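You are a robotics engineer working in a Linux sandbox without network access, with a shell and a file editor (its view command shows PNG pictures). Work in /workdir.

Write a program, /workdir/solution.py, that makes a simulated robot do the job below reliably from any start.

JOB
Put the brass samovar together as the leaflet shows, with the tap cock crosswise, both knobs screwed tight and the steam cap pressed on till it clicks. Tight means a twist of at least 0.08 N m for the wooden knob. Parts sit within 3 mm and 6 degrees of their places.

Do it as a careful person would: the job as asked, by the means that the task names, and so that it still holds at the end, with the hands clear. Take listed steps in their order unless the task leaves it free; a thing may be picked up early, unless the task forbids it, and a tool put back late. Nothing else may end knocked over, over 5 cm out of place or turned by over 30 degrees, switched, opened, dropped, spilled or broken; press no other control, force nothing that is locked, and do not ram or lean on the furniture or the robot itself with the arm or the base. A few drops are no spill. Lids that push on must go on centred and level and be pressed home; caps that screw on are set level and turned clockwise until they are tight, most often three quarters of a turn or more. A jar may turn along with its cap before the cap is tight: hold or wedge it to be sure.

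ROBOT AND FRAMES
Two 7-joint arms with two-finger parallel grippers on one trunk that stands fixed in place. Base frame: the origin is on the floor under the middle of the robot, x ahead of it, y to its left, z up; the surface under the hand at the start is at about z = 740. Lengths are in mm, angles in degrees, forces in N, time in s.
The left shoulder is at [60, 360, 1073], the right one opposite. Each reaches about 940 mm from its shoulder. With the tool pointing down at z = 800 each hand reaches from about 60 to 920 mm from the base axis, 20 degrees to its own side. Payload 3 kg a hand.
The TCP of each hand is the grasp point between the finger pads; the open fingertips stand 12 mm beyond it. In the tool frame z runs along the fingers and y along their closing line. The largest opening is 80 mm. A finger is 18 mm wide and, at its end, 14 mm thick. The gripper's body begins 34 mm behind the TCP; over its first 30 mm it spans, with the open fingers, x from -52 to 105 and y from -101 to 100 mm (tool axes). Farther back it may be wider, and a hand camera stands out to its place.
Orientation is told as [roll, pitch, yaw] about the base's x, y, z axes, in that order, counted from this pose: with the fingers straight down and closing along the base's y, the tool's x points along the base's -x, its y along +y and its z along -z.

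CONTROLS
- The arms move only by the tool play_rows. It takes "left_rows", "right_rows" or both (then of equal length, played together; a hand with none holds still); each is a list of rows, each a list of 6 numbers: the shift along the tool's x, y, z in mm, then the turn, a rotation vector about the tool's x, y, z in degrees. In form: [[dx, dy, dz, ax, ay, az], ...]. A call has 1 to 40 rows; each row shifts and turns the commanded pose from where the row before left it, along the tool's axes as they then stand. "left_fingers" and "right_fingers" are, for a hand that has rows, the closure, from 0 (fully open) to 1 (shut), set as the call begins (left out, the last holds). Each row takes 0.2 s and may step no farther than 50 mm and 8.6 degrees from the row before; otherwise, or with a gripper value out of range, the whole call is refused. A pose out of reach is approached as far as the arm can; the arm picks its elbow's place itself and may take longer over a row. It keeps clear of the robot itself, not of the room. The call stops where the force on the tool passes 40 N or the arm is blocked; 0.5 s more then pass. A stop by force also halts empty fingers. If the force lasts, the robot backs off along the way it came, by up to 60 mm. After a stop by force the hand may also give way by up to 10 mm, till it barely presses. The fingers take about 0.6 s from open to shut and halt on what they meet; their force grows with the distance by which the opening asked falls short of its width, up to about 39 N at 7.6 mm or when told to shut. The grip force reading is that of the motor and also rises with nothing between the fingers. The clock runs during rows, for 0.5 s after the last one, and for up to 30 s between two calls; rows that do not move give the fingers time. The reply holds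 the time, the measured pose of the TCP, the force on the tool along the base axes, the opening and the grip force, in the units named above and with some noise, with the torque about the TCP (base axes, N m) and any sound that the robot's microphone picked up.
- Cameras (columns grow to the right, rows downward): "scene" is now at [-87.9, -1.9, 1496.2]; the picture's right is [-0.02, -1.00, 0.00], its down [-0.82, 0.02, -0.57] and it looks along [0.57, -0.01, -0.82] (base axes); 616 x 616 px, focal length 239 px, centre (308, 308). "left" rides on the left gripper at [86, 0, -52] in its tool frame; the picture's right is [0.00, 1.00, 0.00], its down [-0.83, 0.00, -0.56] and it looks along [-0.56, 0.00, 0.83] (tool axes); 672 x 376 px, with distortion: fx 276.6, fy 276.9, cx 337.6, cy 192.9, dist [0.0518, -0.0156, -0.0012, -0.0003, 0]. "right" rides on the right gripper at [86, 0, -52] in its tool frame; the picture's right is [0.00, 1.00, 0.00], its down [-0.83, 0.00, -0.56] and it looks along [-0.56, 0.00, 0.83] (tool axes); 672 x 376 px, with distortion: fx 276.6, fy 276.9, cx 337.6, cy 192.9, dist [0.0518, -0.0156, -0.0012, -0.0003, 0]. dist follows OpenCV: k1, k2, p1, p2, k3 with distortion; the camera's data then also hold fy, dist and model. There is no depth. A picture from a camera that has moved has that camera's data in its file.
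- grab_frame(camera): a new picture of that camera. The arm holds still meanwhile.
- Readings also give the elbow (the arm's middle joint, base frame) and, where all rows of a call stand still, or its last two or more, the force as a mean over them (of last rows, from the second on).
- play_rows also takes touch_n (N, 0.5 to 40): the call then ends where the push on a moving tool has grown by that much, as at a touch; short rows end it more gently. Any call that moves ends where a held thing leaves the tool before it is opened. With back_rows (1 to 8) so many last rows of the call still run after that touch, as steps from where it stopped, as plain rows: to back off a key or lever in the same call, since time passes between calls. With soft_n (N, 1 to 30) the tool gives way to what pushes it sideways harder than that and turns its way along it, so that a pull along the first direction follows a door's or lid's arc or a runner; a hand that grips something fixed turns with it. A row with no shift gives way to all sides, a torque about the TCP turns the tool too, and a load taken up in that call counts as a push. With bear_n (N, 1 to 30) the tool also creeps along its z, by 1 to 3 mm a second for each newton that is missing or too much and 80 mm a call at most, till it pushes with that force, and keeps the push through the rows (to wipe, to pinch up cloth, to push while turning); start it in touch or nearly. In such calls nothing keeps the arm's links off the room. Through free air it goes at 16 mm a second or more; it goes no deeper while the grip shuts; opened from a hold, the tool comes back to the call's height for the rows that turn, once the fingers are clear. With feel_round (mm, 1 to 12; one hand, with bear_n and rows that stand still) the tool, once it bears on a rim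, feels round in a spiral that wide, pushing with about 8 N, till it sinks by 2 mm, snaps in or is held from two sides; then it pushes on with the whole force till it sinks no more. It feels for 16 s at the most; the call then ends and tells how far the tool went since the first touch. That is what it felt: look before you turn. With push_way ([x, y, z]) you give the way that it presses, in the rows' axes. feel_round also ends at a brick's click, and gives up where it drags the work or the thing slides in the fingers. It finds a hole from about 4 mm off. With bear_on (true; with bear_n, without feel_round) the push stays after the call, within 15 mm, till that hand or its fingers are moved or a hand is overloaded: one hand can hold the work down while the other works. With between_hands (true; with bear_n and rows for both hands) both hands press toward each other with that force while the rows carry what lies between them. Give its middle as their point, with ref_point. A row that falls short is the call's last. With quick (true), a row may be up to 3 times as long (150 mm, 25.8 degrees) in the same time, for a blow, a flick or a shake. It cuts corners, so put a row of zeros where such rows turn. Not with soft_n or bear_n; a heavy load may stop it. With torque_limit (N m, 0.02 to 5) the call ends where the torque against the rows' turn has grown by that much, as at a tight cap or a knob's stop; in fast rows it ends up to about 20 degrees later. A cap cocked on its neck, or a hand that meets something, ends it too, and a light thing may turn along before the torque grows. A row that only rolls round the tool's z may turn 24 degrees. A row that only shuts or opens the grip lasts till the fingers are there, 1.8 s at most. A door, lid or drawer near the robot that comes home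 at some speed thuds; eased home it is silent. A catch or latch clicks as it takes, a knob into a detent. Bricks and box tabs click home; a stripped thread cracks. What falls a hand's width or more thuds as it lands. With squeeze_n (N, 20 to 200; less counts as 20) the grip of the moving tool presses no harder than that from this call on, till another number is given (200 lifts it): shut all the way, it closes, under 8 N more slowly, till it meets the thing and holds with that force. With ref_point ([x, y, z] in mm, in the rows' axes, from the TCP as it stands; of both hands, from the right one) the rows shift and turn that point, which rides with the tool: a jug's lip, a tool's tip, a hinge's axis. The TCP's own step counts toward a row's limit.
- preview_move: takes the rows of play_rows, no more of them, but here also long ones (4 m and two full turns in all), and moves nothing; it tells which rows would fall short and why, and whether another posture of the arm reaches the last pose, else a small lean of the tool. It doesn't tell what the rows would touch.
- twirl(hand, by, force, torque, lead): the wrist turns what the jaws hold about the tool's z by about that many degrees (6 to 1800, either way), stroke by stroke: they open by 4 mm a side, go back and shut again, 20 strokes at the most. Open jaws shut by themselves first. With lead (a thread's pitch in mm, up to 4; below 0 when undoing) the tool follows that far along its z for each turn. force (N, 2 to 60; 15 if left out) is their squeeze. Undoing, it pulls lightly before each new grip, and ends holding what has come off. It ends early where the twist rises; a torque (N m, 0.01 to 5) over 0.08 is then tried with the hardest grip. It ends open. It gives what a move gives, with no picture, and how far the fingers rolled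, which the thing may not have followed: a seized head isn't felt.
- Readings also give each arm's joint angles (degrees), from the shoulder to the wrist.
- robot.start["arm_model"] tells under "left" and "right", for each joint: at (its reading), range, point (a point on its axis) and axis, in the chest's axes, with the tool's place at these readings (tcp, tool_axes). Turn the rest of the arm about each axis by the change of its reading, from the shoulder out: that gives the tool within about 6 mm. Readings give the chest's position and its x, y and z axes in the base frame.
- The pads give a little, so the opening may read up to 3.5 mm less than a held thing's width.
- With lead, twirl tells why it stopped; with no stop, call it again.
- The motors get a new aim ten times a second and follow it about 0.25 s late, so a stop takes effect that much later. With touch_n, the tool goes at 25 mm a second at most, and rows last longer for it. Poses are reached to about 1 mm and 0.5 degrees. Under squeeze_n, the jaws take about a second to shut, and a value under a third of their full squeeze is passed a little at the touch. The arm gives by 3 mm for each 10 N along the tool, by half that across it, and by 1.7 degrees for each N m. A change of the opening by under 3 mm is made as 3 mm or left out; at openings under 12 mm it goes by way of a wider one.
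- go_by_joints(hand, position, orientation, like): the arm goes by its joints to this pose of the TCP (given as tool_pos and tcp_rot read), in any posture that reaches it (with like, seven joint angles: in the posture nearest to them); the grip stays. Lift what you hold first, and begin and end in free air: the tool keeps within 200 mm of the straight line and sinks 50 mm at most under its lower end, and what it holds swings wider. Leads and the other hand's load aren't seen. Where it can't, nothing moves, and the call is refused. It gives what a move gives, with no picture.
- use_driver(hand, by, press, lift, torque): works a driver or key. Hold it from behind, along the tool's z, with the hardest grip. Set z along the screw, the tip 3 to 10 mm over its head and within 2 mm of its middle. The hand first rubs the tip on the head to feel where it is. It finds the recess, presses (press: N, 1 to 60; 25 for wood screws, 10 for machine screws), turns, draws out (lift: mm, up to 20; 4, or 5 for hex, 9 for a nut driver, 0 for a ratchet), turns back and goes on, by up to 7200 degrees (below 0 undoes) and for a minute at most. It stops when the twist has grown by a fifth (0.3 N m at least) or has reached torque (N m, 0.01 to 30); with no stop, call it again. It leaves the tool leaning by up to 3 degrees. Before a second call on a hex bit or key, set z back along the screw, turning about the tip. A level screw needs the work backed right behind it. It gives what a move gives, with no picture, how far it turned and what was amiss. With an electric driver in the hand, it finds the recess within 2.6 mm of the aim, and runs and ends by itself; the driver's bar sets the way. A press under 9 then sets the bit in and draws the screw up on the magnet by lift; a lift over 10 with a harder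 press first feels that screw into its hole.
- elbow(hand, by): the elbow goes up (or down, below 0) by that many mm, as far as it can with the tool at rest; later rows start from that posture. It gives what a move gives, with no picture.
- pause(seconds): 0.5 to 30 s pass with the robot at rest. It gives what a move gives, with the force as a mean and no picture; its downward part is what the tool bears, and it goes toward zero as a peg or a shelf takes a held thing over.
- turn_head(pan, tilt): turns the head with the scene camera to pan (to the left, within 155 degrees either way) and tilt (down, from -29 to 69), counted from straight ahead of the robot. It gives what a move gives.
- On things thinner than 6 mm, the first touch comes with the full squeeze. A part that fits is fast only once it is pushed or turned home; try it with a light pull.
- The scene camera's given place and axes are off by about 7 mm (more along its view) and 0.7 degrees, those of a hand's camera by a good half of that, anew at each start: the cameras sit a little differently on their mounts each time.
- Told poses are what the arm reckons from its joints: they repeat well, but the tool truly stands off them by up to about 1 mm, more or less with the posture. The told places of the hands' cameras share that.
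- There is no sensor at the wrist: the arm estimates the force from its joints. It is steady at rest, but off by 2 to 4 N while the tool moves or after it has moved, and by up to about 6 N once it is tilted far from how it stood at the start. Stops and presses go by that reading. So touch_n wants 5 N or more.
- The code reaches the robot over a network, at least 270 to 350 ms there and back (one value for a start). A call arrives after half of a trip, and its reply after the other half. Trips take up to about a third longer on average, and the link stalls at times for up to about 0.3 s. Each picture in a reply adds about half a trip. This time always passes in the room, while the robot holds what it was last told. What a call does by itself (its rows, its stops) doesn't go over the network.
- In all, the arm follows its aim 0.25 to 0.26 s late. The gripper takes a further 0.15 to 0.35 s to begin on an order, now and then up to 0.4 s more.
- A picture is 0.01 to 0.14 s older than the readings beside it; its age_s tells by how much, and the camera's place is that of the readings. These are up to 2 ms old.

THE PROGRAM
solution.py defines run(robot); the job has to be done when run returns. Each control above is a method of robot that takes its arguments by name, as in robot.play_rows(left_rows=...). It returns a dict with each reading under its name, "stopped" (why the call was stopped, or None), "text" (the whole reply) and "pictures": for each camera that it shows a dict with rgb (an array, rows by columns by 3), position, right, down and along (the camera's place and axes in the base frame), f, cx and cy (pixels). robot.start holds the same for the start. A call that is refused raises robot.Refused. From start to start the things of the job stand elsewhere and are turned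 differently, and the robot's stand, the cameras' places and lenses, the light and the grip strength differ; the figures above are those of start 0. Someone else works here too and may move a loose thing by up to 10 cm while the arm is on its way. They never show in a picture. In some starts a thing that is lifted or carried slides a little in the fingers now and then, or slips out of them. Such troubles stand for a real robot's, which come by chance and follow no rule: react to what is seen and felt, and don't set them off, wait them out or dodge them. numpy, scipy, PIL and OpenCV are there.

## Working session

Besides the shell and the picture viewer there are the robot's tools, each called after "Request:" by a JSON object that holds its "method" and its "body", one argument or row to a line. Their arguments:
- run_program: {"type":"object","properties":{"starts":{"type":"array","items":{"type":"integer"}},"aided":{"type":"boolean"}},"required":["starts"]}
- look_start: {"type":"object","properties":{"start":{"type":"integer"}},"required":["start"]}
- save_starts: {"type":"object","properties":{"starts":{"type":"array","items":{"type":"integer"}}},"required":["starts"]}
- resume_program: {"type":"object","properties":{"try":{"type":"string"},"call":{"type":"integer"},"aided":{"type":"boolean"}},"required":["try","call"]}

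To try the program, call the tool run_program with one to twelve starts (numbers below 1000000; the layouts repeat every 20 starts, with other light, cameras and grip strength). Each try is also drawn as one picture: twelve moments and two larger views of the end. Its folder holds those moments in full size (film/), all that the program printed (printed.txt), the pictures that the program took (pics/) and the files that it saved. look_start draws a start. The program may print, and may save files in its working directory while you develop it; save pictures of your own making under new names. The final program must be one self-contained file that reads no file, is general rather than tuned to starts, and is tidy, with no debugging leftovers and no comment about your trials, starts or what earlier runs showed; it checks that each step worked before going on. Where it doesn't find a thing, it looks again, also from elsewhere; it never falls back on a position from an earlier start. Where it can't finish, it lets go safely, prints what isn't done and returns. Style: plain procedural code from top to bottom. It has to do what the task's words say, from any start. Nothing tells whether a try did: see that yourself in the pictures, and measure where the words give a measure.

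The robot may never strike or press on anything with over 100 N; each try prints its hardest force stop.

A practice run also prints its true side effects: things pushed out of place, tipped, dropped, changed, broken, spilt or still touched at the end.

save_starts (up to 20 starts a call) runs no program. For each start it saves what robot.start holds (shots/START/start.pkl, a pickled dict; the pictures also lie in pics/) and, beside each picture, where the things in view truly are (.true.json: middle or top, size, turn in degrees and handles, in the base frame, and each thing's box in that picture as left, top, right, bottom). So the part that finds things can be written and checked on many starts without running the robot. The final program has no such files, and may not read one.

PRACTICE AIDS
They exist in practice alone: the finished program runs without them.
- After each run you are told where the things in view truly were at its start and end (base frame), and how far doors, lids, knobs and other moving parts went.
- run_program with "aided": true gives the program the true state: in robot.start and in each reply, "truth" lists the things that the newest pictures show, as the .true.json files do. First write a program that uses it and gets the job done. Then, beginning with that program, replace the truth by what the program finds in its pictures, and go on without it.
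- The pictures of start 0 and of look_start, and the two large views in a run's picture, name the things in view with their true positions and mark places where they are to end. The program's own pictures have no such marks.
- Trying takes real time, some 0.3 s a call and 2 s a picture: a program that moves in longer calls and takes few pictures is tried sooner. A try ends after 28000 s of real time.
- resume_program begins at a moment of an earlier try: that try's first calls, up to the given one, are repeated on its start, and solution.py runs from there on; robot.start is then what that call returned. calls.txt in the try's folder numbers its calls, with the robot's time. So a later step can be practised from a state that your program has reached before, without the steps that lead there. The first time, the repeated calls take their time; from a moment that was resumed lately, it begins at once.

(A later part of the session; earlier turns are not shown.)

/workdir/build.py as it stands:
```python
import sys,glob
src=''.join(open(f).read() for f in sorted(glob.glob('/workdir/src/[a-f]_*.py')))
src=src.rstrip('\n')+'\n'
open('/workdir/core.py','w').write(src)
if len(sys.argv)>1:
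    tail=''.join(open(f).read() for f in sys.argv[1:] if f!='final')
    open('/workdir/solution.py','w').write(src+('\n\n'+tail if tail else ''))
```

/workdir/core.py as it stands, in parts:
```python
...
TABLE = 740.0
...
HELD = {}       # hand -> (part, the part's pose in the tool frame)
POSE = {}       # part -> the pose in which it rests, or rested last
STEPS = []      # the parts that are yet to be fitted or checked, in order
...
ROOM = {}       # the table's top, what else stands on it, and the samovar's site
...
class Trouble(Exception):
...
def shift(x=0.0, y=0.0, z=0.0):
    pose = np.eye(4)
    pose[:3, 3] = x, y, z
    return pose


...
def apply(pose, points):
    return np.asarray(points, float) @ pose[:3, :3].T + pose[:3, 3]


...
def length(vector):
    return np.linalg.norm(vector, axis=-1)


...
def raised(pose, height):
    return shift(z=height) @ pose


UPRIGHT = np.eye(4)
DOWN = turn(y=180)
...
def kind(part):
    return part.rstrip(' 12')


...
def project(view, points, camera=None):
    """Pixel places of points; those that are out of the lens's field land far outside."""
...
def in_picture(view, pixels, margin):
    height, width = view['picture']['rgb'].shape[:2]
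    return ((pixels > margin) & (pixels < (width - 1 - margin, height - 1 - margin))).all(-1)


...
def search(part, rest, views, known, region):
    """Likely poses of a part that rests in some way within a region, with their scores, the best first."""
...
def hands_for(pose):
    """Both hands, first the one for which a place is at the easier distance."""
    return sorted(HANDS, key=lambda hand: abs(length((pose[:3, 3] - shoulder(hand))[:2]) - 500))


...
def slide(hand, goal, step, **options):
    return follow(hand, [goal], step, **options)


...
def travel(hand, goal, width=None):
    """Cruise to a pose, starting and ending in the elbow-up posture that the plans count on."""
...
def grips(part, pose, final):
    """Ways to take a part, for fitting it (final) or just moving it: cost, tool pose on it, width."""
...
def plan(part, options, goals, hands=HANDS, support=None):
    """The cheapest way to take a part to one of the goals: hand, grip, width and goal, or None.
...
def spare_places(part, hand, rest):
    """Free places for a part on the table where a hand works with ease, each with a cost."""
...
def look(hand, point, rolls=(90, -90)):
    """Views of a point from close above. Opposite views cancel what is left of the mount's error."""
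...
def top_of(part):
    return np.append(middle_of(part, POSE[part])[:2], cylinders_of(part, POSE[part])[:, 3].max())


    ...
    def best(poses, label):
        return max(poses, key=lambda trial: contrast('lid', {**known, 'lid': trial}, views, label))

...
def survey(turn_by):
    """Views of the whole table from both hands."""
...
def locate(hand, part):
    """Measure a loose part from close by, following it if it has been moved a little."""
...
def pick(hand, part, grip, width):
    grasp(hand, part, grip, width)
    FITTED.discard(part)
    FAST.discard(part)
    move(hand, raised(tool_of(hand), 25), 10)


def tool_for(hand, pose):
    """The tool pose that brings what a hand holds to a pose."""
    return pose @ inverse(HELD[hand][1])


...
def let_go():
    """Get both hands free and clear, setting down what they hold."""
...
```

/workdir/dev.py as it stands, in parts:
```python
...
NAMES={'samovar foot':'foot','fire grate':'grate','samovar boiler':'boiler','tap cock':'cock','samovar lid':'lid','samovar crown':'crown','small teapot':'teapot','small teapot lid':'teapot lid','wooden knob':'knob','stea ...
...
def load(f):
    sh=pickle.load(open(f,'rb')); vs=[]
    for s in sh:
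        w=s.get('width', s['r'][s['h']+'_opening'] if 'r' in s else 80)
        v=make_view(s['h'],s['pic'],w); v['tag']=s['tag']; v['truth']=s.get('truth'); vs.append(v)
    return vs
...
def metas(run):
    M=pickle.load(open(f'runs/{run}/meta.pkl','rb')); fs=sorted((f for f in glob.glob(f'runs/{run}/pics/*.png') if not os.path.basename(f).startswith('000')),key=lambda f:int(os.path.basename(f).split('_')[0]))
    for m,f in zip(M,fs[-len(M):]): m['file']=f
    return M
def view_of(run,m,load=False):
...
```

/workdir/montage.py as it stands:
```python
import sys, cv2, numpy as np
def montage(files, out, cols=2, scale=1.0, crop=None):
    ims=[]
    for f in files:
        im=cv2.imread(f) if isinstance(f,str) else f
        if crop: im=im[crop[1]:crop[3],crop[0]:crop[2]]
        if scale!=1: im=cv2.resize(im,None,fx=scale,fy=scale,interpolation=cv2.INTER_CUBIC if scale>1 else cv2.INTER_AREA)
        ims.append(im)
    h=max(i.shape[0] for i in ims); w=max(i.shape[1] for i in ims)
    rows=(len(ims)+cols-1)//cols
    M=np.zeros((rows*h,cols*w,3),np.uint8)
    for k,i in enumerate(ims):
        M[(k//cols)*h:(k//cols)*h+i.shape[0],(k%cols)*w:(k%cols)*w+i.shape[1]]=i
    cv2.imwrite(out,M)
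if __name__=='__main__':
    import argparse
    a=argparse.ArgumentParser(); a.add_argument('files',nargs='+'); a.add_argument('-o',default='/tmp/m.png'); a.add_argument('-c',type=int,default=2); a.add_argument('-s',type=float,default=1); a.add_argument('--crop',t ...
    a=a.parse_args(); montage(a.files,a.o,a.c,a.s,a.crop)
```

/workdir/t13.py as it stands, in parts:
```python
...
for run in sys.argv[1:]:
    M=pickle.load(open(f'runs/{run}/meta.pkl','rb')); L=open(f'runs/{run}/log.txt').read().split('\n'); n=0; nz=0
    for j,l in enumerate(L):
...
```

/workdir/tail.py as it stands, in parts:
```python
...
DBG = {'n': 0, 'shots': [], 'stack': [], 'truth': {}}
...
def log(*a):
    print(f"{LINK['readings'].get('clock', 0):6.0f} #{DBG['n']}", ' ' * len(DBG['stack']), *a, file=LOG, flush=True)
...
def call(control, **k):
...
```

```bash
cd /workdir
cat dev.py; ls runs | tr '\n' ' '; for r in runs/01[5-7]* runs/021*; do grep -E "left the tool" $r/log.txt | grep -v TROUBLE | sed -E 's/ +/ /g' | cut -c1-130 | sed "s|^|$(basename $r) |"; done
```

```text
import pickle,time,sys,glob
from core import *
from montage import montage
np.set_printoptions(precision=2,suppress=True,linewidth=200)
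NAMES={'samovar foot':'foot','fire grate':'grate','samovar boiler':'boiler','tap cock':'cock','samovar lid':'lid','samovar crown':'crown','small teapot':'teapot','small teapot lid':'teapot lid','wooden knob':'knob','steam cap':'cap'}
def true_pose(t):
    k=NAMES[t['name']]; c=np.array(t['centre']); yaw=t['yaw']; z=t['foot_top_z'][0]
    if k in LYING and t['tilt']>45:
        return shift(*c)@turn(z=yaw)@turn(y=t['tilt'])@shift(z=-t['size'][2]/2)
    off,d={'boiler':(-40.3,-90),'lid':(0,-90),'cock':(0,90),'teapot':(0,270)}.get(k,(0,0))
    T=shift(c[0],c[1],c[2]-t['size'][2]/2)@turn(z=yaw+d)@shift(x=off)
    return T@shift(y=3.7) if k=='teapot' else T
def truths(lists):
    out={}
    for l in lists:
        for t in l or []:
            if t['name'] in NAMES:
                k=NAMES[t['name']]; T=true_pose(t)
                if k=='knob':
                    k='knob 1' if 'knob 1' not in out or length(out['knob 1'][:3,3]-T[:3,3])<8 else 'knob 2'
                out[k]=T
    return out
def old_tool(s): return s['tool'] if 'tool' in s else np.vstack([np.c_[s['pose'][1],s['pose'][0]],[0,0,0,1]])
def load(f):
    sh=pickle.load(open(f,'rb')); vs=[]
    for s in sh:
        w=s.get('width', s['r'][s['h']+'_opening'] if 'r' in s else 80)
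        v=make_view(s['h'],s['pic'],w); v['tag']=s['tag']; v['truth']=s.get('truth'); vs.append(v)
    return vs
def draw(view,poses,parts=None,scale=2,crop=None,reach=3,label='',txt='',fingers=False):
    im=cv2.resize(np.ascontiguousarray(view['picture']['rgb'][:,:,::-1]),None,fx=scale,fy=scale,interpolation=cv2.INTER_CUBIC)
    allp=[]
    for p in parts or poses:
        st=outline(view,p,poses,label)
        for c,P,uv,n in st:
            allp.append(uv)
            for q in (uv+.5)*scale-.5: cv2.circle(im,tuple(int(round(v)) for v in q),1 if scale>1.5 else 0,(0,255,0),-1)
        if reach:
            P,uv,n=find_edges(view,st,reach)
            for q in (uv+.5)*scale-.5: cv2.circle(im,tuple(int(round(v)) for v in q),1 if scale>3 else 0,(255,0,255),-1)
    if fingers:
        m=cv2.resize(cover(view,view['fingers']),None,fx=scale,fy=scale); cs,_=cv2.findContours((m>.5).astype(np.uint8),0,1); cv2.drawContours(im,cs,-1,(0,255,255),1)
    if crop:
        c=(np.vstack(allp).min(0)+np.vstack(allp).max(0))/2*scale if allp else np.array([336,188.])*scale
        im=cv2.getRectSubPix(im,(crop,crop),tuple(np.round(c)+.5))
    im=cv2.rotate(im,cv2.ROTATE_180); cv2.putText(im,txt,(3,14),0,0.45,(0,255,255),1)
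    return im
def yaw_of(k,T): return bearing(T[:3,2]) if k in LYING and lean_of(T)>45 else bearing(T[:3,0])
def diff(k,T,G):
    m=[0,0,{'knob':17,'cap':11}.get(k,0)]
    d=apply(T,m)-apply(G,m); y=wrap(yaw_of(k,T)-yaw_of(k,G))
    if k=='cock': y=wrap(2*y)/2
    if k in('foot','grate','crown','teapot lid'): y=0
    return np.r_[d,y]
import os
def metas(run):
    M=pickle.load(open(f'runs/{run}/meta.pkl','rb')); fs=sorted((f for f in glob.glob(f'runs/{run}/pics/*.png') if not os.path.basename(f).startswith('000')),key=lambda f:int(os.path.basename(f).split('_')[0]))
    for m,f in zip(M,fs[-len(M):]): m['file']=f
    return M
def view_of(run,m,load=False):
    pic=dict(m['pic']); pic['rgb']=cv2.imread(m['file'])[:,:,::-1]
    v=make_view(m['h'],pic,m['width'])
    for d,k in ((POSE,'POSE'),(HELD,'HELD'),(MOUNT,'MOUNT')): d.clear(); d.update(m[k])
    FITTED.clear(); FITTED.update(m['FITTED'])
    if load and m['h'] in HELD: p,hold=HELD[m['h']]; v['fingers']+=pieces_of({p:m['tool']@hold})
    v['truth']=m['truth']; v['tag']=m['tag']
    return v
002_start1 003_start1 004_start4 005_start4 006_start24 007_start24 008_start24 009_start24 010_start24 011_start24 012_start100 012_start101 012_start102 012_start103 012_start104 012_start105 012_start106 012_start107 012_start108 012_start109 012_start110 012_start111 013_start100 013_start105 013_start107 013_start24 014_start24 015_start100 015_start105 015_start107 015_start24 016_start112 016_start113 016_start114 016_start115 016_start116 016_start117 016_start118 016_start119 016_start120 016_start121 016_start122 016_start123 017_start124 017_start125 017_start126 017_start127 017_start128 017_start129 017_start130 017_start131 017_start132 017_start133 017_start134 017_start135 018_start132 019_start132 020_start132 021_start136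 021_start137 021_start138 021_start139 021_start140 021_start141 021_start142 021_start143 021_start145 021_start146 021_start150 021_start152 015_start107  138 #60 . play_ r 11 <486.8 46.8 803.0 y-167.7 l0.3> F [0.9 1. 1.6] o 0.0 j7 24.5 31 {'stopped': 'stopped in row 4 (right hand): 
015_start107  255 #109 . play_ l 5 <622.1 103.8 825.4 y179.8 l0.3> F [-2.3 1.3 0.3] o 46.5 j7 11.5 24 {'stopped': 'stopped in row 5 (left hand)
015_start24  180 #78 . play_ r 11 <566.3 -230.9 803.9 y179.8 l9.9> F [-0.2 -0.8 -0.3] o 0.0 j7 4.1 13 {'stopped': 'stopped in row 10 (right ha
016_start113  376 #163 . play_ l 34 <614.9 501.2 1010.3 y-86.9 l0.3> F [-0.3 -0.9 1.3] o 0.0 j [-4, -11, 78] 79 {'stopped': 'stopped in row 7 (
016_start114  161 #66 . play_ r 9 {'touch_n': 7} <458.4 -459.9 782.2 y-179.9 l0.2> F [1. 0.1 2.9] o 0.0 j [7, -16, -31] -14 {'stopped': 'stoppe
016_start114  551 #238 . play_ l 23 <433.7 229.9 879.7 y-165.3 l8.9> F [-1.8 -0.7 0.4] o 0.0 j [24, -5, 16] 15 {'stopped': 'stopped in row 8 (l
016_start121  279 #119 . play_ l 4 <409.6 246.2 785.2 y180.0 l0.1> F [ 1.1 1.2 -1.4] o 0.0 j [26, -6, 12] 18 {'stopped': 'stopped in row 4 (lef
016_start121  1271 #404 . play_ l 4 <427.9 427.3 778.6 y154.7 l0.1> F [ 0.6 1.3 -0.6] o 0.0 j [24, -24, -67] -36 {'stopped': 'stopped in row 4 
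017_start124  1672 #565 . play_ r 24 <517.9 232.3 899.2 y-56.6 l29.7> F [ 1.4 -0.8 0.8] o 0.0 j [29, 25, -84] -102 {'stopped': 'stopped in row 
017_start129  247 #94 . play_ r 4 <600.7 -142.2 798.9 y-134.9 l0.2> F [-0.9 0.5 1. ] o 48.5 j [9, 12, -14] -23 {'stopped': 'stopped in row 4 (r
017_start129  474 #187 . play_ l 18 <595.4 247.0 856.6 y180.0 l0.1> F [ 1.3 -0.1 1.9] o 0.0 j [22, -10, 8] 12 {'stopped': 'stopped in row 4 (le
017_start129  1114 #389 . play_ l 31 <673.4 376.7 970.0 y-174.2 l56.1> F [0.5 0.7 2. ] o 0.0 j [-20, 5, -25] -26 {'stopped': 'stopped in row 17
017_start135  824 #264 . play_ l 35 <539.2 280.1 881.3 y89.8 l44.8> F [0.8 1.6 0.9] o 0.0 j [-7, 5, -140] -141 {'stopped': 'stopped in row 35 (
021_start136  124 #46 . play_ l 35 <550.0 7.9 911.9 y180.0 l0.2> F [ 0.5 -1.3 -1. ] o 0.0 j [60, -25, 27] 36 {'stopped': 'stopped in row 6 (lef
021_start136  245 #92 . play_ l 4 <414.9 434.8 810.4 y132.5 l0.1> F [-0.4 -1.3 -1. ] o 26.7 j [18, -25, -70] -59 {'stopped': 'stopped in row 4 
021_start136  324 #123 . play_ l 4 <416.5 434.3 810.9 y132.3 l0.2> F [-0.1 0.9 -1. ] o 0.0 j [17, -25, -70] -59 {'stopped': 'stopped in row 4 (
021_start136  544 #213 . play_ l 25 <576.2 288.9 892.7 y144.0 l4.6> F [-0.3 -0.1 1.1] o 0.0 j [14, -6, -37] -30 {'stopped': 'stopped in row 19 
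021_start136  853 #330 . play_ l 4 <729.6 324.2 925.3 y-103.9 l0.4> F [-4.6 2.4 10.6] o 0.0 j [37, -40, 62] 79 {'stopped': 'stopped in row 4 (l
021_start138  208 #76 . play_ l 26 <504.0 280.3 860.1 y173.2 l3.3> F [0.3 0.4 3.1] o 0.0 j [45, -33, -11] 2 {'stopped': 'stopped in row 21 (lef
021_start138  497 #193 . play_ l 24 <686.9 254.0 992.3 y156.7 l0.2> F [-1.4 2.7 -0.6] o 32.1 j [10, -1, -14] -14 {'stopped': 'stopped in row 11
021_start138  1436 #437 . play_ l 27 <631.4 274.4 910.3 y176.2 l19.0> F [-5.1 0.9 1.4] o 0.0 j [-23, 29, -12] -21 {'stopped': 'stopped in row 1
021_start143  295 #111 . play_ l 19 <639.6 223.6 979.1 y134.0 l0.3> F [-1.2 0. 0.4] o 6.5 j [17, -4, -34] -33 {'stopped': 'stopped in row 4 (le
021_start143  443 #172 . play_ r 4 <459.5 -119.7 810.4 y-89.9 l25.0> F [ 1.9 0. -2.3] o 26.8 j [-2, 32, -119] -132 {'stopped': 'stopped in row 
021_start143  1593 #495 . play_ l 4 <387.2 -36.2 800.4 y90.1 l0.4> F [-1. -0.5 -1.6] o 32.0 j [36, 13, -30] -39 {'stopped': 'stopped in row 4 (
021_start146  378 #147 . play_ l 25 <559.8 340.1 804.8 y-120.3 l0.2> F [ 0.7 -1.1 -0.2] o 0.0 j [48, -42, 32] 62 {'stopped': 'stopped in row 25
021_start146  381 #149 . play_ l 7 <559.6 340.5 811.6 y-120.2 l0.2> F [ 0.2 -0.9 0.5] o 0.0 j [49, -43, 33] 62 {'stopped': 'stopped in row 1 (l
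021_start146  1614 #527 . play_ r 12 <539.3 279.8 880.1 y-89.8 l45.2> F [ 1.7 -1.7 2.3] o 4.6 j [25, 35, -74] -100 {'stopped': 'stopped in row 
021_start146  1694 #564 . play_ l 29 <527.0 343.9 1017.6 y134.8 l0.0> F [ 0.1 -2.8 0.3] o 0.0 j [-7, 8, -45] -43 {'stopped': 'stopped in row 10
021_start150  1558 #477 . play_ l 40 <640.1 360.6 948.4 y119.9 l0.2> F [0.1 1.3 0.8] o 39.7 j [51, -54, -76] -60 {'stopped': 'stopped in row 40
021_start150  1712 #539 . play_ r 38 <618.8 16.5 1093.0 y-40.5 l0.1> F [ 0.1 -0.3 1.3] o 0.0 j [39, -6, -107] -106 {'stopped': 'stopped in row 
```

```bash
cd /workdir; cat > t18.py <<'E'
# slip outcomes
from dev import *
import re
for run in sys.argv[1:]:
    L=open(f'runs/{run}/log.txt').read().split('\n'); 
    try: M=pickle.load(open(f'runs/{run}/meta.pkl','rb'))
    except Exception: continue
    part=None
    for l in L:
        m=re.search(r'>(?:pick|grasp) (left|right) ([a-z]+(?: lid| 1| 2)?)',l)
        if m: part=m.group(2)
        if 'left the tool' in l and 'TROUBLE' not in l and 'play' in l:
            n=int(re.search(r'#(\d+)',l).group(1)); pos=re.search(r'<([^>]*)>',l).group(1)
            out=[]
            for mm in M:
                if mm['n']>n and mm['n']<n+25:
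                    for t in mm['truth'] or []:
                        if NAMES.get(t['name'])==kind(part):
                            s=(*np.round(t['centre']).astype(int).tolist(),int(t['tilt']))
                            if not any(max(abs(np.subtract(s,o)))<3 for o in out): out.append(s)
            print(run,n,part,'|',pos,'|',out)
E
python3 t18.py $(cd runs; ls -d 016* 017* 021*)
```

```text
016_start113 163 boiler | 614.9 501.2 1010.3 y-86.9 l0.3 | [(632, 559, 824, 0)]
016_start114 66 knob 1 | 458.4 -459.9 782.2 y-179.9 l0.2 | [(471, -436, 758, 180), (425, 234, 751, 92)]
016_start114 238 knob 1 | 433.7 229.9 879.7 y-165.3 l8.9 | [(471, -436, 758, 180), (538, 326, 751, 92)]
016_start121 119 grate | 409.6 246.2 785.2 y180.0 l0.1 | [(410, 248, 753, 0)]
016_start121 404 cap | 427.9 427.3 778.6 y154.7 l0.1 | [(427, 434, 748, 89)]
017_start124 565 cap | 517.9 232.3 899.2 y-56.6 l29.7 | [(406, 298, 748, 89)]
017_start129 94 crown | 600.7 -142.2 798.9 y-134.9 l0.2 | [(600, -141, 760, 0)]
017_start129 187 grate | 595.4 247.0 856.6 y180.0 l0.1 | [(598, 245, 753, 0)]
017_start129 389 knob 2 | 673.4 376.7 970.0 y-174.2 l56.1 | [(623, -79, 942, 0), (767, 332, 751, 92)]
017_start135 264 knob 2 | 539.2 280.1 881.3 y89.8 l44.8 | [(544, 158, 750, 79), (624, -79, 942, 0)]
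021_start136 46 grate | 550.0 7.9 911.9 y180.0 l0.2 | [(550, 6, 753, 0)]
021_start136 92 cock | 414.9 434.8 810.4 y132.5 l0.1 | [(417, 434, 769, 0)]
021_start136 123 cock | 416.5 434.3 810.9 y132.3 l0.2 | [(418, 434, 769, 0)]
021_start136 213 cap | 576.2 288.9 892.7 y144.0 l4.6 | [(532, 177, 748, 90)]
021_start136 330 boiler | 729.6 324.2 925.3 y-103.9 l0.4 | [(766, 324, 824, 0)]
021_start138 76 knob 2 | 504.0 280.3 860.1 y173.2 l3.3 | [(434, -56, 751, 92), (538, 244, 751, 92)]
021_start138 193 boiler | 686.9 254.0 992.3 y156.7 l0.2 | [(683, 256, 824, 0)]
021_start138 437 cap | 631.4 274.4 910.3 y176.2 l19.0 | [(744, 265, 748, 90)]
021_start143 111 boiler | 639.6 223.6 979.1 y134.0 l0.3 | [(650, 261, 824, 0)]
021_start143 172 cock | 459.5 -119.7 810.4 y-89.9 l25.0 | [(485, -80, 749, 101)]
021_start143 495 crown | 387.2 -36.2 800.4 y90.1 l0.4 | [(387, -36, 760, 0)]
021_start146 147 knob 2 | 559.8 340.1 804.8 y-120.3 l0.2 | [(379, 94, 751, 92), (561, 340, 757, 0)]
021_start146 149 knob 2 | 559.6 340.5 811.6 y-120.2 l0.2 | [(379, 94, 751, 92), (561, 340, 757, 0)]
021_start146 527 crown | 539.3 279.8 880.1 y-89.8 l45.2 | []
021_start146 564 crown | 527.0 343.9 1017.6 y134.8 l0.0 | []
021_start150 477 crown | 640.1 360.6 948.4 y119.9 l0.2 | [(549, 393, 760, 0)]
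021_start150 539 teapot | 618.8 16.5 1093.0 y-40.5 l0.1 | [(702, -272, 776, 0)]
```

```bash
cd /workdir; cp -r src src_c7; cat > drops.py <<'E'

# ---- drop experiment
_run3 = run
def assemble():
    ROOM['site'] = shift(1000, 0, TABLE)
    rng = np.random.default_rng(int(abs(POSE['boiler'][0, 3] * 1000)))
    for part, lo, hi in (('teapot lid', 120, 350), ('crown', 120, 270), ('grate', 50, 150), ('teapot', 100, 300), ('lid', 80, 240)):
        try:
            for hand in hands_for(POSE[part]):
                opts = lambda: plan(part, grips(part, POSE[part], False), spare_places(part, hand, UPRIGHT), [hand])
                if opts():
                    locate(hand, part); c = opts()
                    if not c: continue
                    pick(hand, part, c[1], c[2]); h = rng.uniform(lo, hi)
                    tool = tool_for(hand, raised(c[3], h)); a = rng.uniform(0, 6.28); d = np.array([np.cos(a), np.sin(a), 0])
                    travel(hand, shift(*-60 * d) @ tool)
                    del HELD[hand]
                    slide(hand, shift(*60 * d) @ tool, 25, width=min(80, c[2] + 8))
                    POSE[part] = c[3]; call('pause', seconds=1.5)
                    v = look(hand, top_of(part))
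                    t = [t for t in DBG['last'] if t['name'].endswith({'teapot lid': 'teapot lid', 'crown': 'crown', 'grate': 'grate', 'teapot': 'teapot', 'lid': 'samovar lid'}[part])]
                    print(part, int(h), [(int(length(np.subtract(x['centre'][:2], c[3][:2, 3]))), int(x['tilt'])) for x in t], end='; ')
                    break
        except Trouble as e:
            print(part, 'T', end='; '); let_go()
    survey(0); STEPS.clear()
E
python3 build.py tail.py drops.py && python3 -c "import solution"; ls runs/021_start146/pics | head -3; python3 - <<'E'
import pickle
M=pickle.load(open('/workdir/runs/021_start146/meta.pkl','rb'))
for i,m in enumerate(M):
    if 545<m['n']<790 and 'crown' in m['tag']: print(i,m['n'],m['tag'])
E
```

```text
000_left.json
000_left.png
000_right.json
136 552 fit:crown/find_seat:left,crown
137 554 fit:crown/find_seat:left,crown
138 556 fit:crown/locate:left,crown
139 558 fit:crown/locate:left,crown
140 560 fit:crown/pick:left,crown/grasp:left,crown
149 588 fit:crown/find_seat:left,crown
150 590 fit:crown/find_seat:left,crown
151 592 fit:crown/locate:left,crown
152 594 fit:crown/locate:left,crown
153 596 fit:crown/pick:left,crown/grasp:left,crown
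162 748 fit:crown/find_seat:left,crown
163 750 fit:crown/find_seat:left,crown
164 752 fit:crown/locate:left,crown
165 754 fit:crown/locate:left,crown
166 756 fit:crown/pick:left,crown/grasp:left,crown
167 784 fit:crown/put_right:left,crown/inspect:left,crown
168 786 fit:crown/put_right:left,crown/inspect:left,crown
```

Request:
{"method": "run_program", "body": {
  "starts": [140,141,142,145,152,137,139,127,128,131,133,134],
  "aided": true
}}

```text
start 140: the program ran to its end; ended at 319 s after 134 calls; force stops 0; side effects: csam lid was dropped, not set down; csam pot was dropped, not set down; csam crown was dropped, not set down; picture: runs/022_start140/film.png
truly, at the start (base frame, mm): samovar foot middle [729.0, 130.0, 771.0], turned -100.0 degrees; fire grate middle [490.0, 236.0, 753.0], turned 172.0 degrees; samovar boiler middle [723.0, 479.0, 824.0], turned -147.0 degrees; tap cock middle [450.0, 130.0, 769.0], turned -25.0 degrees; samovar lid middle [683.0, -153.0, 754.0], turned -3.0 degrees; samovar crown middle [539.0, 109.0, 760.0], turned 60.0 degrees; small teapot middle [555.0, -382.0, 776.0], turned 58.0 degrees; small teapot lid middle [685.0, -398.0, 755.0], turned -121.0 degrees; wooden knob middle [619.0, 240.0, 751.0], turned 30.0 degrees; wooden knob middle [748.0, 16.0, 751.0], turned 44.0 degrees
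truly, at the end (base frame, mm): samovar foot middle [729.0, 130.0, 771.0], turned -100.0 degrees; fire grate middle [450.0, 299.0, 753.0], turned 172.0 degrees; samovar boiler middle [723.0, 479.0, 824.0], turned -147.0 degrees; tap cock middle [450.0, 130.0, 769.0], turned -25.0 degrees; samovar lid middle [628.0, -152.0, 754.0], turned -6.0 degrees; samovar crown middle [510.0, -25.0, 760.0], turned 60.0 degrees; small teapot middle [533.0, -340.0, 776.0], turned 60.0 degrees; small teapot lid middle [629.0, -441.0, 755.0], turned -123.0 degrees; wooden knob middle [619.0, 240.0, 751.0], turned 30.0 degrees; wooden knob middle [748.0, 16.0, 751.0], turned 44.0 degrees; steam cap middle [407.0, 392.0, 748.0], turned 132.0 degrees
teapot lid T; crown 185 [(26, 0)]; grate 81 [(50, 0)]; teapot 213 [(23, 0)]; lid 230 [(30, 0)]; the samovar is put together
END 0 318.5 real 326

start 141: the program ran to its end; ended at 341 s after 137 calls; force stops 0; side effects: csam pot was dropped, not set down; csam lid was dropped, not set down; csam grate was dropped, not set down; csam crown was dropped, not set down; picture: runs/022_start141/film.png
truly, at the start (base frame, mm): samovar foot middle [683.0, 185.0, 771.0], turned -78.0 degrees; fire grate middle [409.0, 247.0, 753.0], turned -98.0 degrees; samovar boiler middle [595.0, 399.0, 824.0], turned 0.0 degrees; tap cock middle [560.0, 208.0, 769.0], turned -22.0 degrees; samovar lid middle [639.0, -93.0, 754.0], turned -28.0 degrees; samovar crown middle [405.0, -229.0, 760.0], turned 45.0 degrees; small teapot middle [543.0, -286.0, 776.0], turned -76.0 degrees; small teapot lid middle [474.0, -94.0, 755.0], turned 53.0 degrees; wooden knob middle [552.0, 119.0, 751.0], turned 126.0 degrees; wooden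 knob middle [474.0, 110.0, 751.0], turned 162.0 degrees; steam cap middle [442.0, 422.0, 748.0], turned -25.0 degrees; leaflet middle [889.0, -39.0, 873.0], turned -93.0 degrees
truly, at the end (base frame, mm): samovar foot middle [683.0, 185.0, 771.0], turned -78.0 degrees; fire grate middle [472.0, 315.0, 753.0], turned -38.0 degrees; samovar boiler middle [595.0, 399.0, 824.0], turned 0.0 degrees; tap cock middle [560.0, 208.0, 769.0], turned -22.0 degrees; samovar lid middle [461.0, -272.0, 754.0], turned -29.0 degrees; samovar crown middle [452.0, -420.0, 760.0], turned 45.0 degrees; small teapot middle [735.0, -265.0, 777.0], turned -17.0 degrees; small teapot lid middle [522.0, -44.0, 755.0], turned 53.0 degrees; wooden knob middle [552.0, 119.0, 751.0], turned 126.0 degrees; wooden knob middle [474.0, 110.0, 751.0], turned 162.0 degrees; steam cap middle [442.0, 422.0, 748.0], turned -25.0 degrees
teapot lid T; crown 247 [(8, 0)]; grate 141 [(19, 0)]; teapot 230 [(121, 118)]; lid 130 [(22, 0)]; the samovar is put together
END 0 340.7 real 349

start 142: the program ran to its end; ended at 369 s after 149 calls; force stops 0; side effects: csam crown on the floor; csam crown was dropped, not set down; csam lid was dropped, not set down; csam pot was dropped, not set down; picture: runs/022_start142/film.png
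truly, at the start (base frame, mm): samovar foot middle [812.0, 178.0, 771.0], turned 163.0 degrees; fire grate middle [606.0, 233.0, 753.0], turned -91.0 degrees; samovar boiler middle [841.0, 454.0, 824.0], turned 160.0 degrees; tap cock middle [654.0, 534.0, 769.0], turned 170.0 degrees; samovar lid middle [757.0, -45.0, 754.0], turned 98.0 degrees; samovar crown middle [862.0, -237.0, 760.0], turned 1.0 degrees; small teapot middle [657.0, -255.0, 776.0], turned -172.0 degrees; small teapot lid middle [560.0, 0.0, 755.0], turned 152.0 degrees; wooden knob middle [566.0, 417.0, 751.0], turned 59.0 degrees; wooden knob middle [531.0, -158.0, 751.0], turned 102.0 degrees; steam cap middle [641.0, -35.0, 748.0], turned 86.0 degrees; leaflet middle [1057.0, -149.0, 873.0], turned -92.0 degrees
truly, at the end (base frame, mm): samovar foot middle [812.0, 178.0, 771.0], turned 163.0 degrees; fire grate middle [628.0, 217.0, 753.0], turned -91.0 degrees; samovar boiler middle [841.0, 454.0, 824.0], turned 160.0 degrees; tap cock middle [654.0, 534.0, 769.0], turned 170.0 degrees; samovar lid middle [704.0, -383.0, 754.0], turned 120.0 degrees; samovar crown middle [332.0, -732.0, 20.0], turned -118.0 degrees; small teapot middle [686.0, -249.0, 776.0], turned -180.0 degrees; small teapot lid middle [580.0, 107.0, 755.0], turned 152.0 degrees; wooden knob middle [566.0, 417.0, 751.0], turned 59.0 degrees; wooden knob middle [531.0, -158.0, 751.0], turned 102.0 degrees; steam cap middle [641.0, -35.0, 748.0], turned 86.0 degrees
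teapot lid 195 [(27, 0)]; crown 209 [(411, 0)]; grate 98 [(24, 0)]; teapot 128 [(47, 0)]; lid 173 [(16, 0)]; the samovar is put together
END 0 369.1 real 343

start 145: the program ran to its end; ended at 360 s after 146 calls; force stops 0; side effects: csam grate was dropped, not set down; csam crown was dropped, not set down; csam pot was dropped, not set down; picture: runs/022_start145/film.png
truly, at the start (base frame, mm): samovar foot middle [591.0, -18.0, 771.0], turned -70.0 degrees; fire grate middle [414.0, 101.0, 753.0], turned -60.0 degrees; samovar boiler middle [677.0, 256.0, 824.0], turned -170.0 degrees; tap cock middle [375.0, 176.0, 769.0], turned -138.0 degrees; samovar lid middle [534.0, -245.0, 754.0], turned -90.0 degrees; samovar crown middle [423.0, -443.0, 760.0], turned 152.0 degrees; small teapot middle [366.0, -246.0, 776.0], turned -87.0 degrees; small teapot lid middle [586.0, -473.0, 755.0], turned -121.0 degrees; wooden knob middle [458.0, -9.0, 751.0], turned -149.0 degrees; wooden knob middle [323.0, 67.0, 751.0], turned 23.0 degrees; leaflet middle [819.0, -259.0, 873.0], turned -86.0 degrees
truly, at the end (base frame, mm): samovar foot middle [591.0, -18.0, 771.0], turned -70.0 degrees; fire grate middle [496.0, 450.0, 753.0], turned -60.0 degrees; samovar boiler middle [677.0, 256.0, 824.0], turned -170.0 degrees; tap cock middle [375.0, 176.0, 769.0], turned -138.0 degrees; samovar lid middle [530.0, -261.0, 754.0], turned -89.0 degrees; samovar crown middle [424.0, -473.0, 760.0], turned 152.0 degrees; small teapot middle [488.0, 123.0, 776.0], turned -119.0 degrees; small teapot lid middle [569.0, -455.0, 755.0], turned -122.0 degrees; wooden knob middle [458.0, -9.0, 751.0], turned -149.0 degrees; wooden knob middle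 [323.0, 67.0, 751.0], turned 23.0 degrees; steam cap middle [328.0, -1.0, 748.0], turned 125.0 degrees
teapot lid 224 [(12, 0)]; crown 130 [(20, 0)]; grate 118 [(26, 0)]; teapot 188 [(8, 0)]; lid 122 [(10, 0)]; the samovar is put together
END 0 359.8 real 348

start 152: the program ran to its end; ended at 353 s after 142 calls; force stops 0; side effects: csam crown was dropped, not set down; csam grate was dropped, not set down; csam lid was dropped, not set down; csam pot was dropped, not set down; picture: runs/022_start152/film.png
truly, at the start (base frame, mm): samovar foot middle [736.0, -18.0, 771.0], turned -104.0 degrees; fire grate middle [557.0, 188.0, 753.0], turned 4.0 degrees; samovar boiler middle [876.0, 272.0, 824.0], turned 54.0 degrees; tap cock middle [494.0, 279.0, 769.0], turned -22.0 degrees; samovar lid middle [701.0, -229.0, 754.0], turned -174.0 degrees; samovar crown middle [495.0, -273.0, 760.0], turned -134.0 degrees; small teapot middle [510.0, -457.0, 776.0], turned 156.0 degrees; small teapot lid middle [699.0, -381.0, 755.0], turned 29.0 degrees; wooden knob middle [826.0, -170.0, 751.0], turned -46.0 degrees; wooden knob middle [528.0, -354.0, 751.0], turned 151.0 degrees; steam cap middle [642.0, 327.0, 748.0], turned -148.0 degrees
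truly, at the end (base frame, mm): samovar foot middle [736.0, -18.0, 771.0], turned -104.0 degrees; fire grate middle [620.0, 178.0, 753.0], turned 4.0 degrees; samovar boiler middle [876.0, 272.0, 824.0], turned 54.0 degrees; tap cock middle [494.0, 279.0, 769.0], turned -22.0 degrees; samovar lid middle [616.0, -251.0, 754.0], turned -166.0 degrees; samovar crown middle [591.0, -151.0, 760.0], turned -133.0 degrees; small teapot middle [566.0, 25.0, 776.0], turned 121.0 degrees; small teapot lid middle [653.0, -406.0, 755.0], turned 30.0 degrees; wooden knob middle [826.0, -170.0, 751.0], turned -46.0 degrees; wooden knob middle [528.0, -354.0, 751.0], turned 151.0 degrees; steam cap middle [642.0, 327.0, 748.0], turned -148.0 degrees
teapot lid 201 [(14, 0)]; crown 160 [(109, 0)]; grate 128 [(26, 0)]; teapot 131 [(16, 0)]; lid 201 [(26, 0)]; the samovar is put together
END 0 352.5 real 332

start 137: the program ran to its end; ended at 337 s after 141 calls; force stops 0; side effects: csam crown was dropped, not set down; csam pot was dropped, not set down; csam lid was dropped, not set down; picture: runs/022_start137/film.png
truly, at the start (base frame, mm): samovar foot middle [784.0, 10.0, 771.0], turned 166.0 degrees; fire grate middle [505.0, -99.0, 753.0], turned -124.0 degrees; samovar boiler middle [737.0, 249.0, 824.0], turned 7.0 degrees; tap cock middle [548.0, 176.0, 769.0], turned 168.0 degrees; samovar lid middle [765.0, -191.0, 754.0], turned -103.0 degrees; samovar crown middle [612.0, -504.0, 760.0], turned 172.0 degrees; small teapot middle [781.0, -483.0, 776.0], turned -17.0 degrees; small teapot lid middle [538.0, -323.0, 755.0], turned 74.0 degrees; wooden knob middle [575.0, -217.0, 751.0], turned -115.0 degrees; wooden knob middle [502.0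, -245.0, 751.0], turned -137.0 degrees; steam cap middle [537.0, 232.0, 748.0], turned 153.0 degrees; leaflet middle [978.0, -346.0, 873.0], turned -89.0 degrees
truly, at the end (base frame, mm): samovar foot middle [784.0, 10.0, 771.0], turned 166.0 degrees; fire grate middle [561.0, -74.0, 753.0], turned -123.0 degrees; samovar boiler middle [737.0, 249.0, 824.0], turned 7.0 degrees; tap cock middle [548.0, 176.0, 769.0], turned 168.0 degrees; samovar lid middle [691.0, -237.0, 754.0], turned -119.0 degrees; samovar crown middle [554.0, -497.0, 760.0], turned 172.0 degrees; small teapot middle [703.0, -446.0, 776.0], turned -65.0 degrees; small teapot lid middle [632.0, -359.0, 755.0], turned 74.0 degrees; wooden knob middle [575.0, -217.0, 751.0], turned -115.0 degrees; wooden knob middle [502.0, -245.0, 751.0], turned -137.0 degrees; steam cap middle [537.0, 232.0, 748.0], turned 153.0 degrees
teapot lid 347 [(20, 0)]; crown 235 [(39, 0)]; grate 64 [(14, 0)]; teapot 260 [(26, 0)]; lid 158 [(19, 0)]; the samovar is put together
END 0 336.8 real 324

start 139: the program ran to its end; ended at 345 s after 144 calls; force stops 0; side effects: csam crown on the floor; csam pot was dropped, not set down; csam grate was dropped, not set down; csam lid was dropped, not set down; csam crown was dropped, not set down; picture: runs/022_start139/film.png
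truly, at the start (base frame, mm): samovar foot middle [630.0, 94.0, 771.0], turned -10.0 degrees; fire grate middle [404.0, 221.0, 753.0], turned -23.0 degrees; samovar boiler middle [784.0, 344.0, 824.0], turned 98.0 degrees; tap cock middle [486.0, 502.0, 769.0], turned -119.0 degrees; samovar lid middle [666.0, -154.0, 754.0], turned 177.0 degrees; samovar crown middle [517.0, -36.0, 760.0], turned 99.0 degrees; small teapot middle [436.0, -232.0, 776.0], turned 119.0 degrees; small teapot lid middle [586.0, -321.0, 755.0], turned 127.0 degrees; wooden knob middle [541.0, -138.0, 751.0], turned -123.0 degrees; wooden knob middle [482.0, 70.0, 751.0], turned 175.0 degrees; steam cap middle [437.0, 46.0, 748.0], turned -4.0 degrees; leaflet middle [878.0, -135.0, 873.0], turned -91.0 degrees
truly, at the end (base frame, mm): samovar foot middle [630.0, 94.0, 771.0], turned -10.0 degrees; fire grate middle [461.0, 222.0, 753.0], turned -23.0 degrees; samovar boiler middle [784.0, 344.0, 824.0], turned 98.0 degrees; tap cock middle [486.0, 502.0, 769.0], turned -119.0 degrees; samovar lid middle [634.0, -214.0, 754.0], turned 152.0 degrees; small teapot middle [455.0, -261.0, 776.0], turned 90.0 degrees; small teapot lid middle [595.0, -356.0, 755.0], turned 127.0 degrees; wooden knob middle [541.0, -138.0, 751.0], turned -123.0 degrees; wooden knob middle [482.0, 70.0, 751.0], turned 175.0 degrees; steam cap middle [437.0, 46.0, 748.0], turned -4.0 degrees
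teapot lid 124 [(16, 0)]; crown 231 [(467, 180)]; grate 137 [(19, 0)]; teapot 289 [(5, 0)]; lid 230 [(15, 0)]; the samovar is put together
END 0 345.0 real 321

start 127: the program ran to its end; ended at 338 s after 144 calls; force stops 0; side effects: csam crown was dropped, not set down; csam grate was dropped, not set down; csam lid was dropped, not set down; csam pot was dropped, not set down; picture: runs/022_start127/film.png
truly, at the start (base frame, mm): samovar foot middle [621.0, 104.0, 771.0], turned -80.0 degrees; fire grate middle [330.0, 418.0, 753.0], turned -108.0 degrees; samovar boiler middle [510.0, 331.0, 824.0], turned -92.0 degrees; tap cock middle [501.0, 564.0, 769.0], turned -171.0 degrees; samovar lid middle [656.0, -276.0, 754.0], turned 1.0 degrees; samovar crown middle [411.0, -62.0, 760.0], turned -10.0 degrees; small teapot middle [444.0, -395.0, 776.0], turned -120.0 degrees; small teapot lid middle [418.0, -197.0, 755.0], turned 66.0 degrees; wooden knob middle [533.0, -14.0, 751.0], turned 108.0 degrees; wooden knob middle [585.0, -42.0, 751.0], turned 45.0 degrees; steam cap middle [410.0, 84.0, 748.0], turned -176.0 degrees; leaflet middle [860.0, -170.0, 873.0], turned -92.0 degrees
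truly, at the end (base frame, mm): samovar foot middle [621.0, 104.0, 771.0], turned -80.0 degrees; fire grate middle [423.0, 187.0, 753.0], turned 133.0 degrees; samovar boiler middle [510.0, 331.0, 824.0], turned -92.0 degrees; tap cock middle [501.0, 564.0, 769.0], turned -171.0 degrees; samovar lid middle [604.0, -267.0, 754.0], turned -1.0 degrees; samovar crown middle [415.0, -50.0, 760.0], turned -10.0 degrees; small teapot middle [410.0, -408.0, 777.0], turned -94.0 degrees; small teapot lid middle [466.0, -217.0, 755.0], turned 68.0 degrees; wooden knob middle [533.0, -14.0, 751.0], turned 108.0 degrees; wooden knob middle [585.0, -42.0, 751.0], turned 45.0 degrees; steam cap middle [410.0, 84.0, 748.0], turned -176.0 degrees
teapot lid 157 [(22, 0)]; crown 219 [(18, 0)]; grate 136 [(18, 0)]; teapot 251 [(51, 57)]; lid 121 [(20, 0)]; the samovar is put together
END 0 337.8 real 344

start 128: the program ran to its end; ended at 347 s after 142 calls; force stops 0; side effects: none; picture: runs/022_start128/film.png
truly, at the start (base frame, mm): samovar foot middle [677.0, 80.0, 771.0], turned 60.0 degrees; fire grate middle [460.0, 424.0, 753.0], turned -98.0 degrees; samovar boiler middle [823.0, 346.0, 824.0], turned -94.0 degrees; tap cock middle [511.0, 291.0, 769.0], turned -24.0 degrees; samovar lid middle [669.0, -130.0, 754.0], turned -179.0 degrees; samovar crown middle [521.0, 40.0, 760.0], turned 110.0 degrees; small teapot middle [577.0, -331.0, 776.0], turned -138.0 degrees; small teapot lid middle [743.0, -356.0, 755.0], turned 116.0 degrees; wooden knob middle [821.0, -110.0, 751.0], turned -50.0 degrees; wooden knob middle [510.0, -39.0, 751.0], turned -125.0 degrees; steam cap middle [574.0, 367.0, 748.0], turned 5.0 degrees
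truly, at the end (base frame, mm): samovar foot middle [677.0, 80.0, 771.0], turned 60.0 degrees; fire grate middle [547.0, 189.0, 753.0], turned -67.0 degrees; samovar boiler middle [823.0, 346.0, 824.0], turned -94.0 degrees; tap cock middle [511.0, 291.0, 769.0], turned -24.0 degrees; samovar lid middle [609.0, -130.0, 754.0], turned 153.0 degrees; samovar crown middle [631.0, 299.0, 760.0], turned 111.0 degrees; small teapot middle [578.0, -322.0, 776.0], turned -149.0 degrees; small teapot lid middle [660.0, -463.0, 755.0], turned 116.0 degrees; wooden knob middle [821.0, -110.0, 751.0], turned -50.0 degrees; wooden knob middle [510.0, -39.0, 751.0], turned -125.0 degrees; steam cap middle [574.0, 367.0, 748.0], turned 5.0 degrees
teapot lid 121 [(20, 0)]; crown 132 [(40, 0)]; grate 103 [(39, 0)]; teapot 204 [(18, 0)]; lid 94 [(14, 0)]; the samovar is put together
END 0 346.4 real 341

start 131: the program ran to its end; ended at 345 s after 139 calls; force stops 0; side effects: csam lid was dropped, not set down; csam crown was dropped, not set down; csam pot was dropped, not set down; picture: runs/022_start131/film.png
truly, at the start (base frame, mm): samovar foot middle [636.0, 84.0, 771.0], turned 63.0 degrees; fire grate middle [472.0, -9.0, 753.0], turned -1.0 degrees; samovar boiler middle [628.0, 390.0, 824.0], turned -91.0 degrees; tap cock middle [517.0, 101.0, 769.0], turned -97.0 degrees; samovar lid middle [716.0, -129.0, 754.0], turned -27.0 degrees; samovar crown middle [466.0, -114.0, 760.0], turned 118.0 degrees; small teapot middle [562.0, -430.0, 776.0], turned 101.0 degrees; small teapot lid middle [566.0, -241.0, 755.0], turned 14.0 degrees; wooden knob middle [590.0, -43.0, 751.0], turned -95.0 degrees; wooden knob middle [598.0, -313.0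, 751.0], turned 178.0 degrees; steam cap middle [461.0, -244.0, 748.0], turned 152.0 degrees
truly, at the end (base frame, mm): samovar foot middle [636.0, 84.0, 771.0], turned 63.0 degrees; fire grate middle [522.0, -26.0, 753.0], turned 0.0 degrees; samovar boiler middle [628.0, 390.0, 824.0], turned -91.0 degrees; tap cock middle [517.0, 101.0, 769.0], turned -97.0 degrees; samovar lid middle [643.0, -412.0, 754.0], turned -1.0 degrees; samovar crown middle [533.0, -100.0, 760.0], turned 118.0 degrees; small teapot middle [527.0, -453.0, 776.0], turned 91.0 degrees; small teapot lid middle [561.0, -232.0, 755.0], turned 13.0 degrees; wooden knob middle [590.0, -43.0, 751.0], turned -95.0 degrees; wooden knob middle [598.0, -313.0, 751.0], turned 178.0 degrees; steam cap middle [461.0, -244.0, 748.0], turned 152.0 degrees
teapot lid 130 [(32, 0)]; crown 225 [(13, 0)]; grate 79 [(26, 0)]; teapot 216 [(9, 0)]; lid 212 [(18, 0)]; the samovar is put together
END 0 344.9 real 354

start 133: the program ran to its end; ended at 344 s after 143 calls; force stops 0; side effects: none; picture: runs/022_start133/film.png
truly, at the start (base frame, mm): samovar foot middle [740.0, 236.0, 771.0], turned 172.0 degrees; fire grate middle [361.0, 363.0, 753.0], turned -170.0 degrees; samovar boiler middle [628.0, 561.0, 824.0], turned 126.0 degrees; tap cock middle [382.0, 213.0, 769.0], turned 45.0 degrees; samovar lid middle [588.0, -2.0, 754.0], turned 117.0 degrees; samovar crown middle [461.0, 167.0, 760.0], turned -167.0 degrees; small teapot middle [470.0, -183.0, 776.0], turned -161.0 degrees; small teapot lid middle [670.0, -250.0, 755.0], turned 168.0 degrees; wooden knob middle [395.0, -11.0, 751.0], turned -103.0 degrees; wooden knob middle [598.0, -257.0, 751.0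], turned 57.0 degrees; steam cap middle [554.0, 178.0, 748.0], turned 46.0 degrees; leaflet middle [857.0, -200.0, 873.0], turned -80.0 degrees
truly, at the end (base frame, mm): samovar foot middle [740.0, 236.0, 771.0], turned 172.0 degrees; fire grate middle [423.0, 104.0, 753.0], turned -140.0 degrees; samovar boiler middle [628.0, 561.0, 824.0], turned 126.0 degrees; tap cock middle [382.0, 213.0, 769.0], turned 45.0 degrees; samovar lid middle [518.0, -11.0, 754.0], turned 90.0 degrees; samovar crown middle [524.0, 283.0, 760.0], turned -167.0 degrees; small teapot middle [404.0, -468.0, 777.0], turned 145.0 degrees; small teapot lid middle [469.0, -406.0, 755.0], turned 145.0 degrees; wooden knob middle [395.0, -11.0, 751.0], turned -103.0 degrees; wooden knob middle [598.0, -257.0, 751.0], turned 57.0 degrees; steam cap middle [554.0, 178.0, 748.0], turned 46.0 degrees
teapot lid 251 [(25, 0)]; crown 217 [(37, 0)]; grate 51 [(40, 0)]; teapot 257 [(293, 57)]; lid 81 [(23, 0)]; the samovar is put together
END 0 344.1 real 331

start 134: the program ran to its end; ended at 351 s after 141 calls; force stops 0; side effects: csam crown was dropped, not set down; csam pot was dropped, not set down; csam lid was dropped, not set down; picture: runs/022_start134/film.png
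truly, at the start (base frame, mm): samovar foot middle [702.0, 154.0, 771.0], turned -170.0 degrees; fire grate middle [502.0, 241.0, 753.0], turned 59.0 degrees; samovar boiler middle [777.0, 441.0, 824.0], turned 124.0 degrees; tap cock middle [495.0, 520.0, 769.0], turned 166.0 degrees; samovar lid middle [674.0, -86.0, 754.0], turned 100.0 degrees; samovar crown middle [482.0, 72.0, 760.0], turned 98.0 degrees; small teapot middle [484.0, -273.0, 776.0], turned -73.0 degrees; small teapot lid middle [619.0, -296.0, 755.0], turned -161.0 degrees; wooden knob middle [537.0, -60.0, 751.0], turned 80.0 degrees; wooden knob middle [425.0, 234.0, 751.0], turned 36.0 degrees; steam cap middle [570.0, 396.0, 748.0], turned -160.0 degrees; leaflet middle [950.0, -166.0, 873.0], turned -96.0 degrees
truly, at the end (base frame, mm): samovar foot middle [702.0, 154.0, 771.0], turned -170.0 degrees; fire grate middle [584.0, 261.0, 753.0], turned 59.0 degrees; samovar boiler middle [777.0, 441.0, 824.0], turned 124.0 degrees; tap cock middle [495.0, 520.0, 769.0], turned 166.0 degrees; samovar lid middle [610.0, -142.0, 754.0], turned 90.0 degrees; samovar crown middle [489.0, 59.0, 760.0], turned 98.0 degrees; small teapot middle [510.0, -267.0, 776.0], turned -90.0 degrees; small teapot lid middle [637.0, -355.0, 755.0], turned -161.0 degrees; wooden knob middle [537.0, -60.0, 751.0], turned 80.0 degrees; wooden knob middle [425.0, 234.0, 751.0], turned 36.0 degrees; steam cap middle [570.0, 396.0, 748.0], turned -160.0 degrees
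teapot lid 217 [(15, 0)]; crown 198 [(37, 0)]; grate 64 [(24, 0)]; teapot 131 [(28, 0)]; lid 156 [(20, 0)]; the samovar is put together
END 0 350.4 real 342
```

```bash
cd /workdir
grep -h TROUBLE runs/022_start140/log.txt runs/022_start141/log.txt | cut -c1-150; python3 - <<'E'
from dev import *
ims=[]
for run in ('022_start141','022_start127','022_start133'):
    M=metas(run); best=[]
    for i,m in enumerate(M):
        for t in m['truth'] or []:
            if t['name']=='small teapot' and t['tilt']>30:
                v=view_of(run,m); uv=project(v,np.array([t['centre']]))[0]
                if in_picture(v,uv[None],50)[0]: best.append((length(v['camera'][:3,3]-t['centre']),i,uv,t))
    best.sort(key=lambda b:b[0]); print(run,[b[1] for b in best],{k:v for k,v in best[0][3].items()})
    for _,i,uv,t in best[:2]:
        im=cv2.imread(M[i]['file']); ims.append(cv2.resize(cv2.rotate(cv2.getRectSubPix(im,(160,160),tuple(uv)),cv2.ROTATE_180),(320,320),interpolation=cv2.INTER_CUBIC))
for run,ii in (('021_start146',(138,164,165,167)),('021_start141',None)):
    M=metas(run)
    if ii is None: ii=[i for i,m in enumerate(M) if m['tag'].endswith('locate:right,crown') or m['tag'].endswith('locate:left,crown')][-2:]
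    for i in ii:
        v=view_of(run,M[i]); uv=project(v,apply(POSE['crown'],[(0,0,20)]))[0]
        im=cv2.imread(M[i]['file']); ims.append(cv2.resize(cv2.rotate(cv2.getRectSubPix(im,(130,130),tuple(uv)),cv2.ROTATE_180),(320,320),interpolation=cv2.INTER_CUBIC))
while len(ims)%4: ims.append(0*ims[0])
cv2.imwrite('/tmp/m.png',np.vstack([np.hstack(ims[i:i+4]) for i in range(0,len(ims),4)]))
E
```

```text
   104 #39    !TROUBLE the teapot lid is no longer where it was seen
   104 #39   !TROUBLE the teapot lid is no longer where it was seen
   109 #39    !TROUBLE the teapot lid is no longer where it was seen
   109 #39   !TROUBLE the teapot lid is no longer where it was seen
022_start141 [31, 42, 43, 41, 44, 38, 37] {'name': 'small teapot', 'centre': [735.0, -265.0, 777.0], 'size': [144.0, 79.0, 72.0], 'yaw': -17.0, 'tilt': 118, 'foot_top_z': [708.0, 847.0]}
022_start127 [32, 33, 46, 43] {'name': 'small teapot', 'centre': [410.0, -408.0, 777.0], 'size': [144.0, 79.0, 72.0], 'yaw': -94.0, 'tilt': 57, 'foot_top_z': [690.0, 864.0]}
022_start133 [46, 43] {'name': 'small teapot', 'centre': [404.0, -468.0, 777.0], 'size': [144.0, 79.0, 72.0], 'yaw': 145.0, 'tilt': 57, 'foot_top_z': [690.0, 864.0]}
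```

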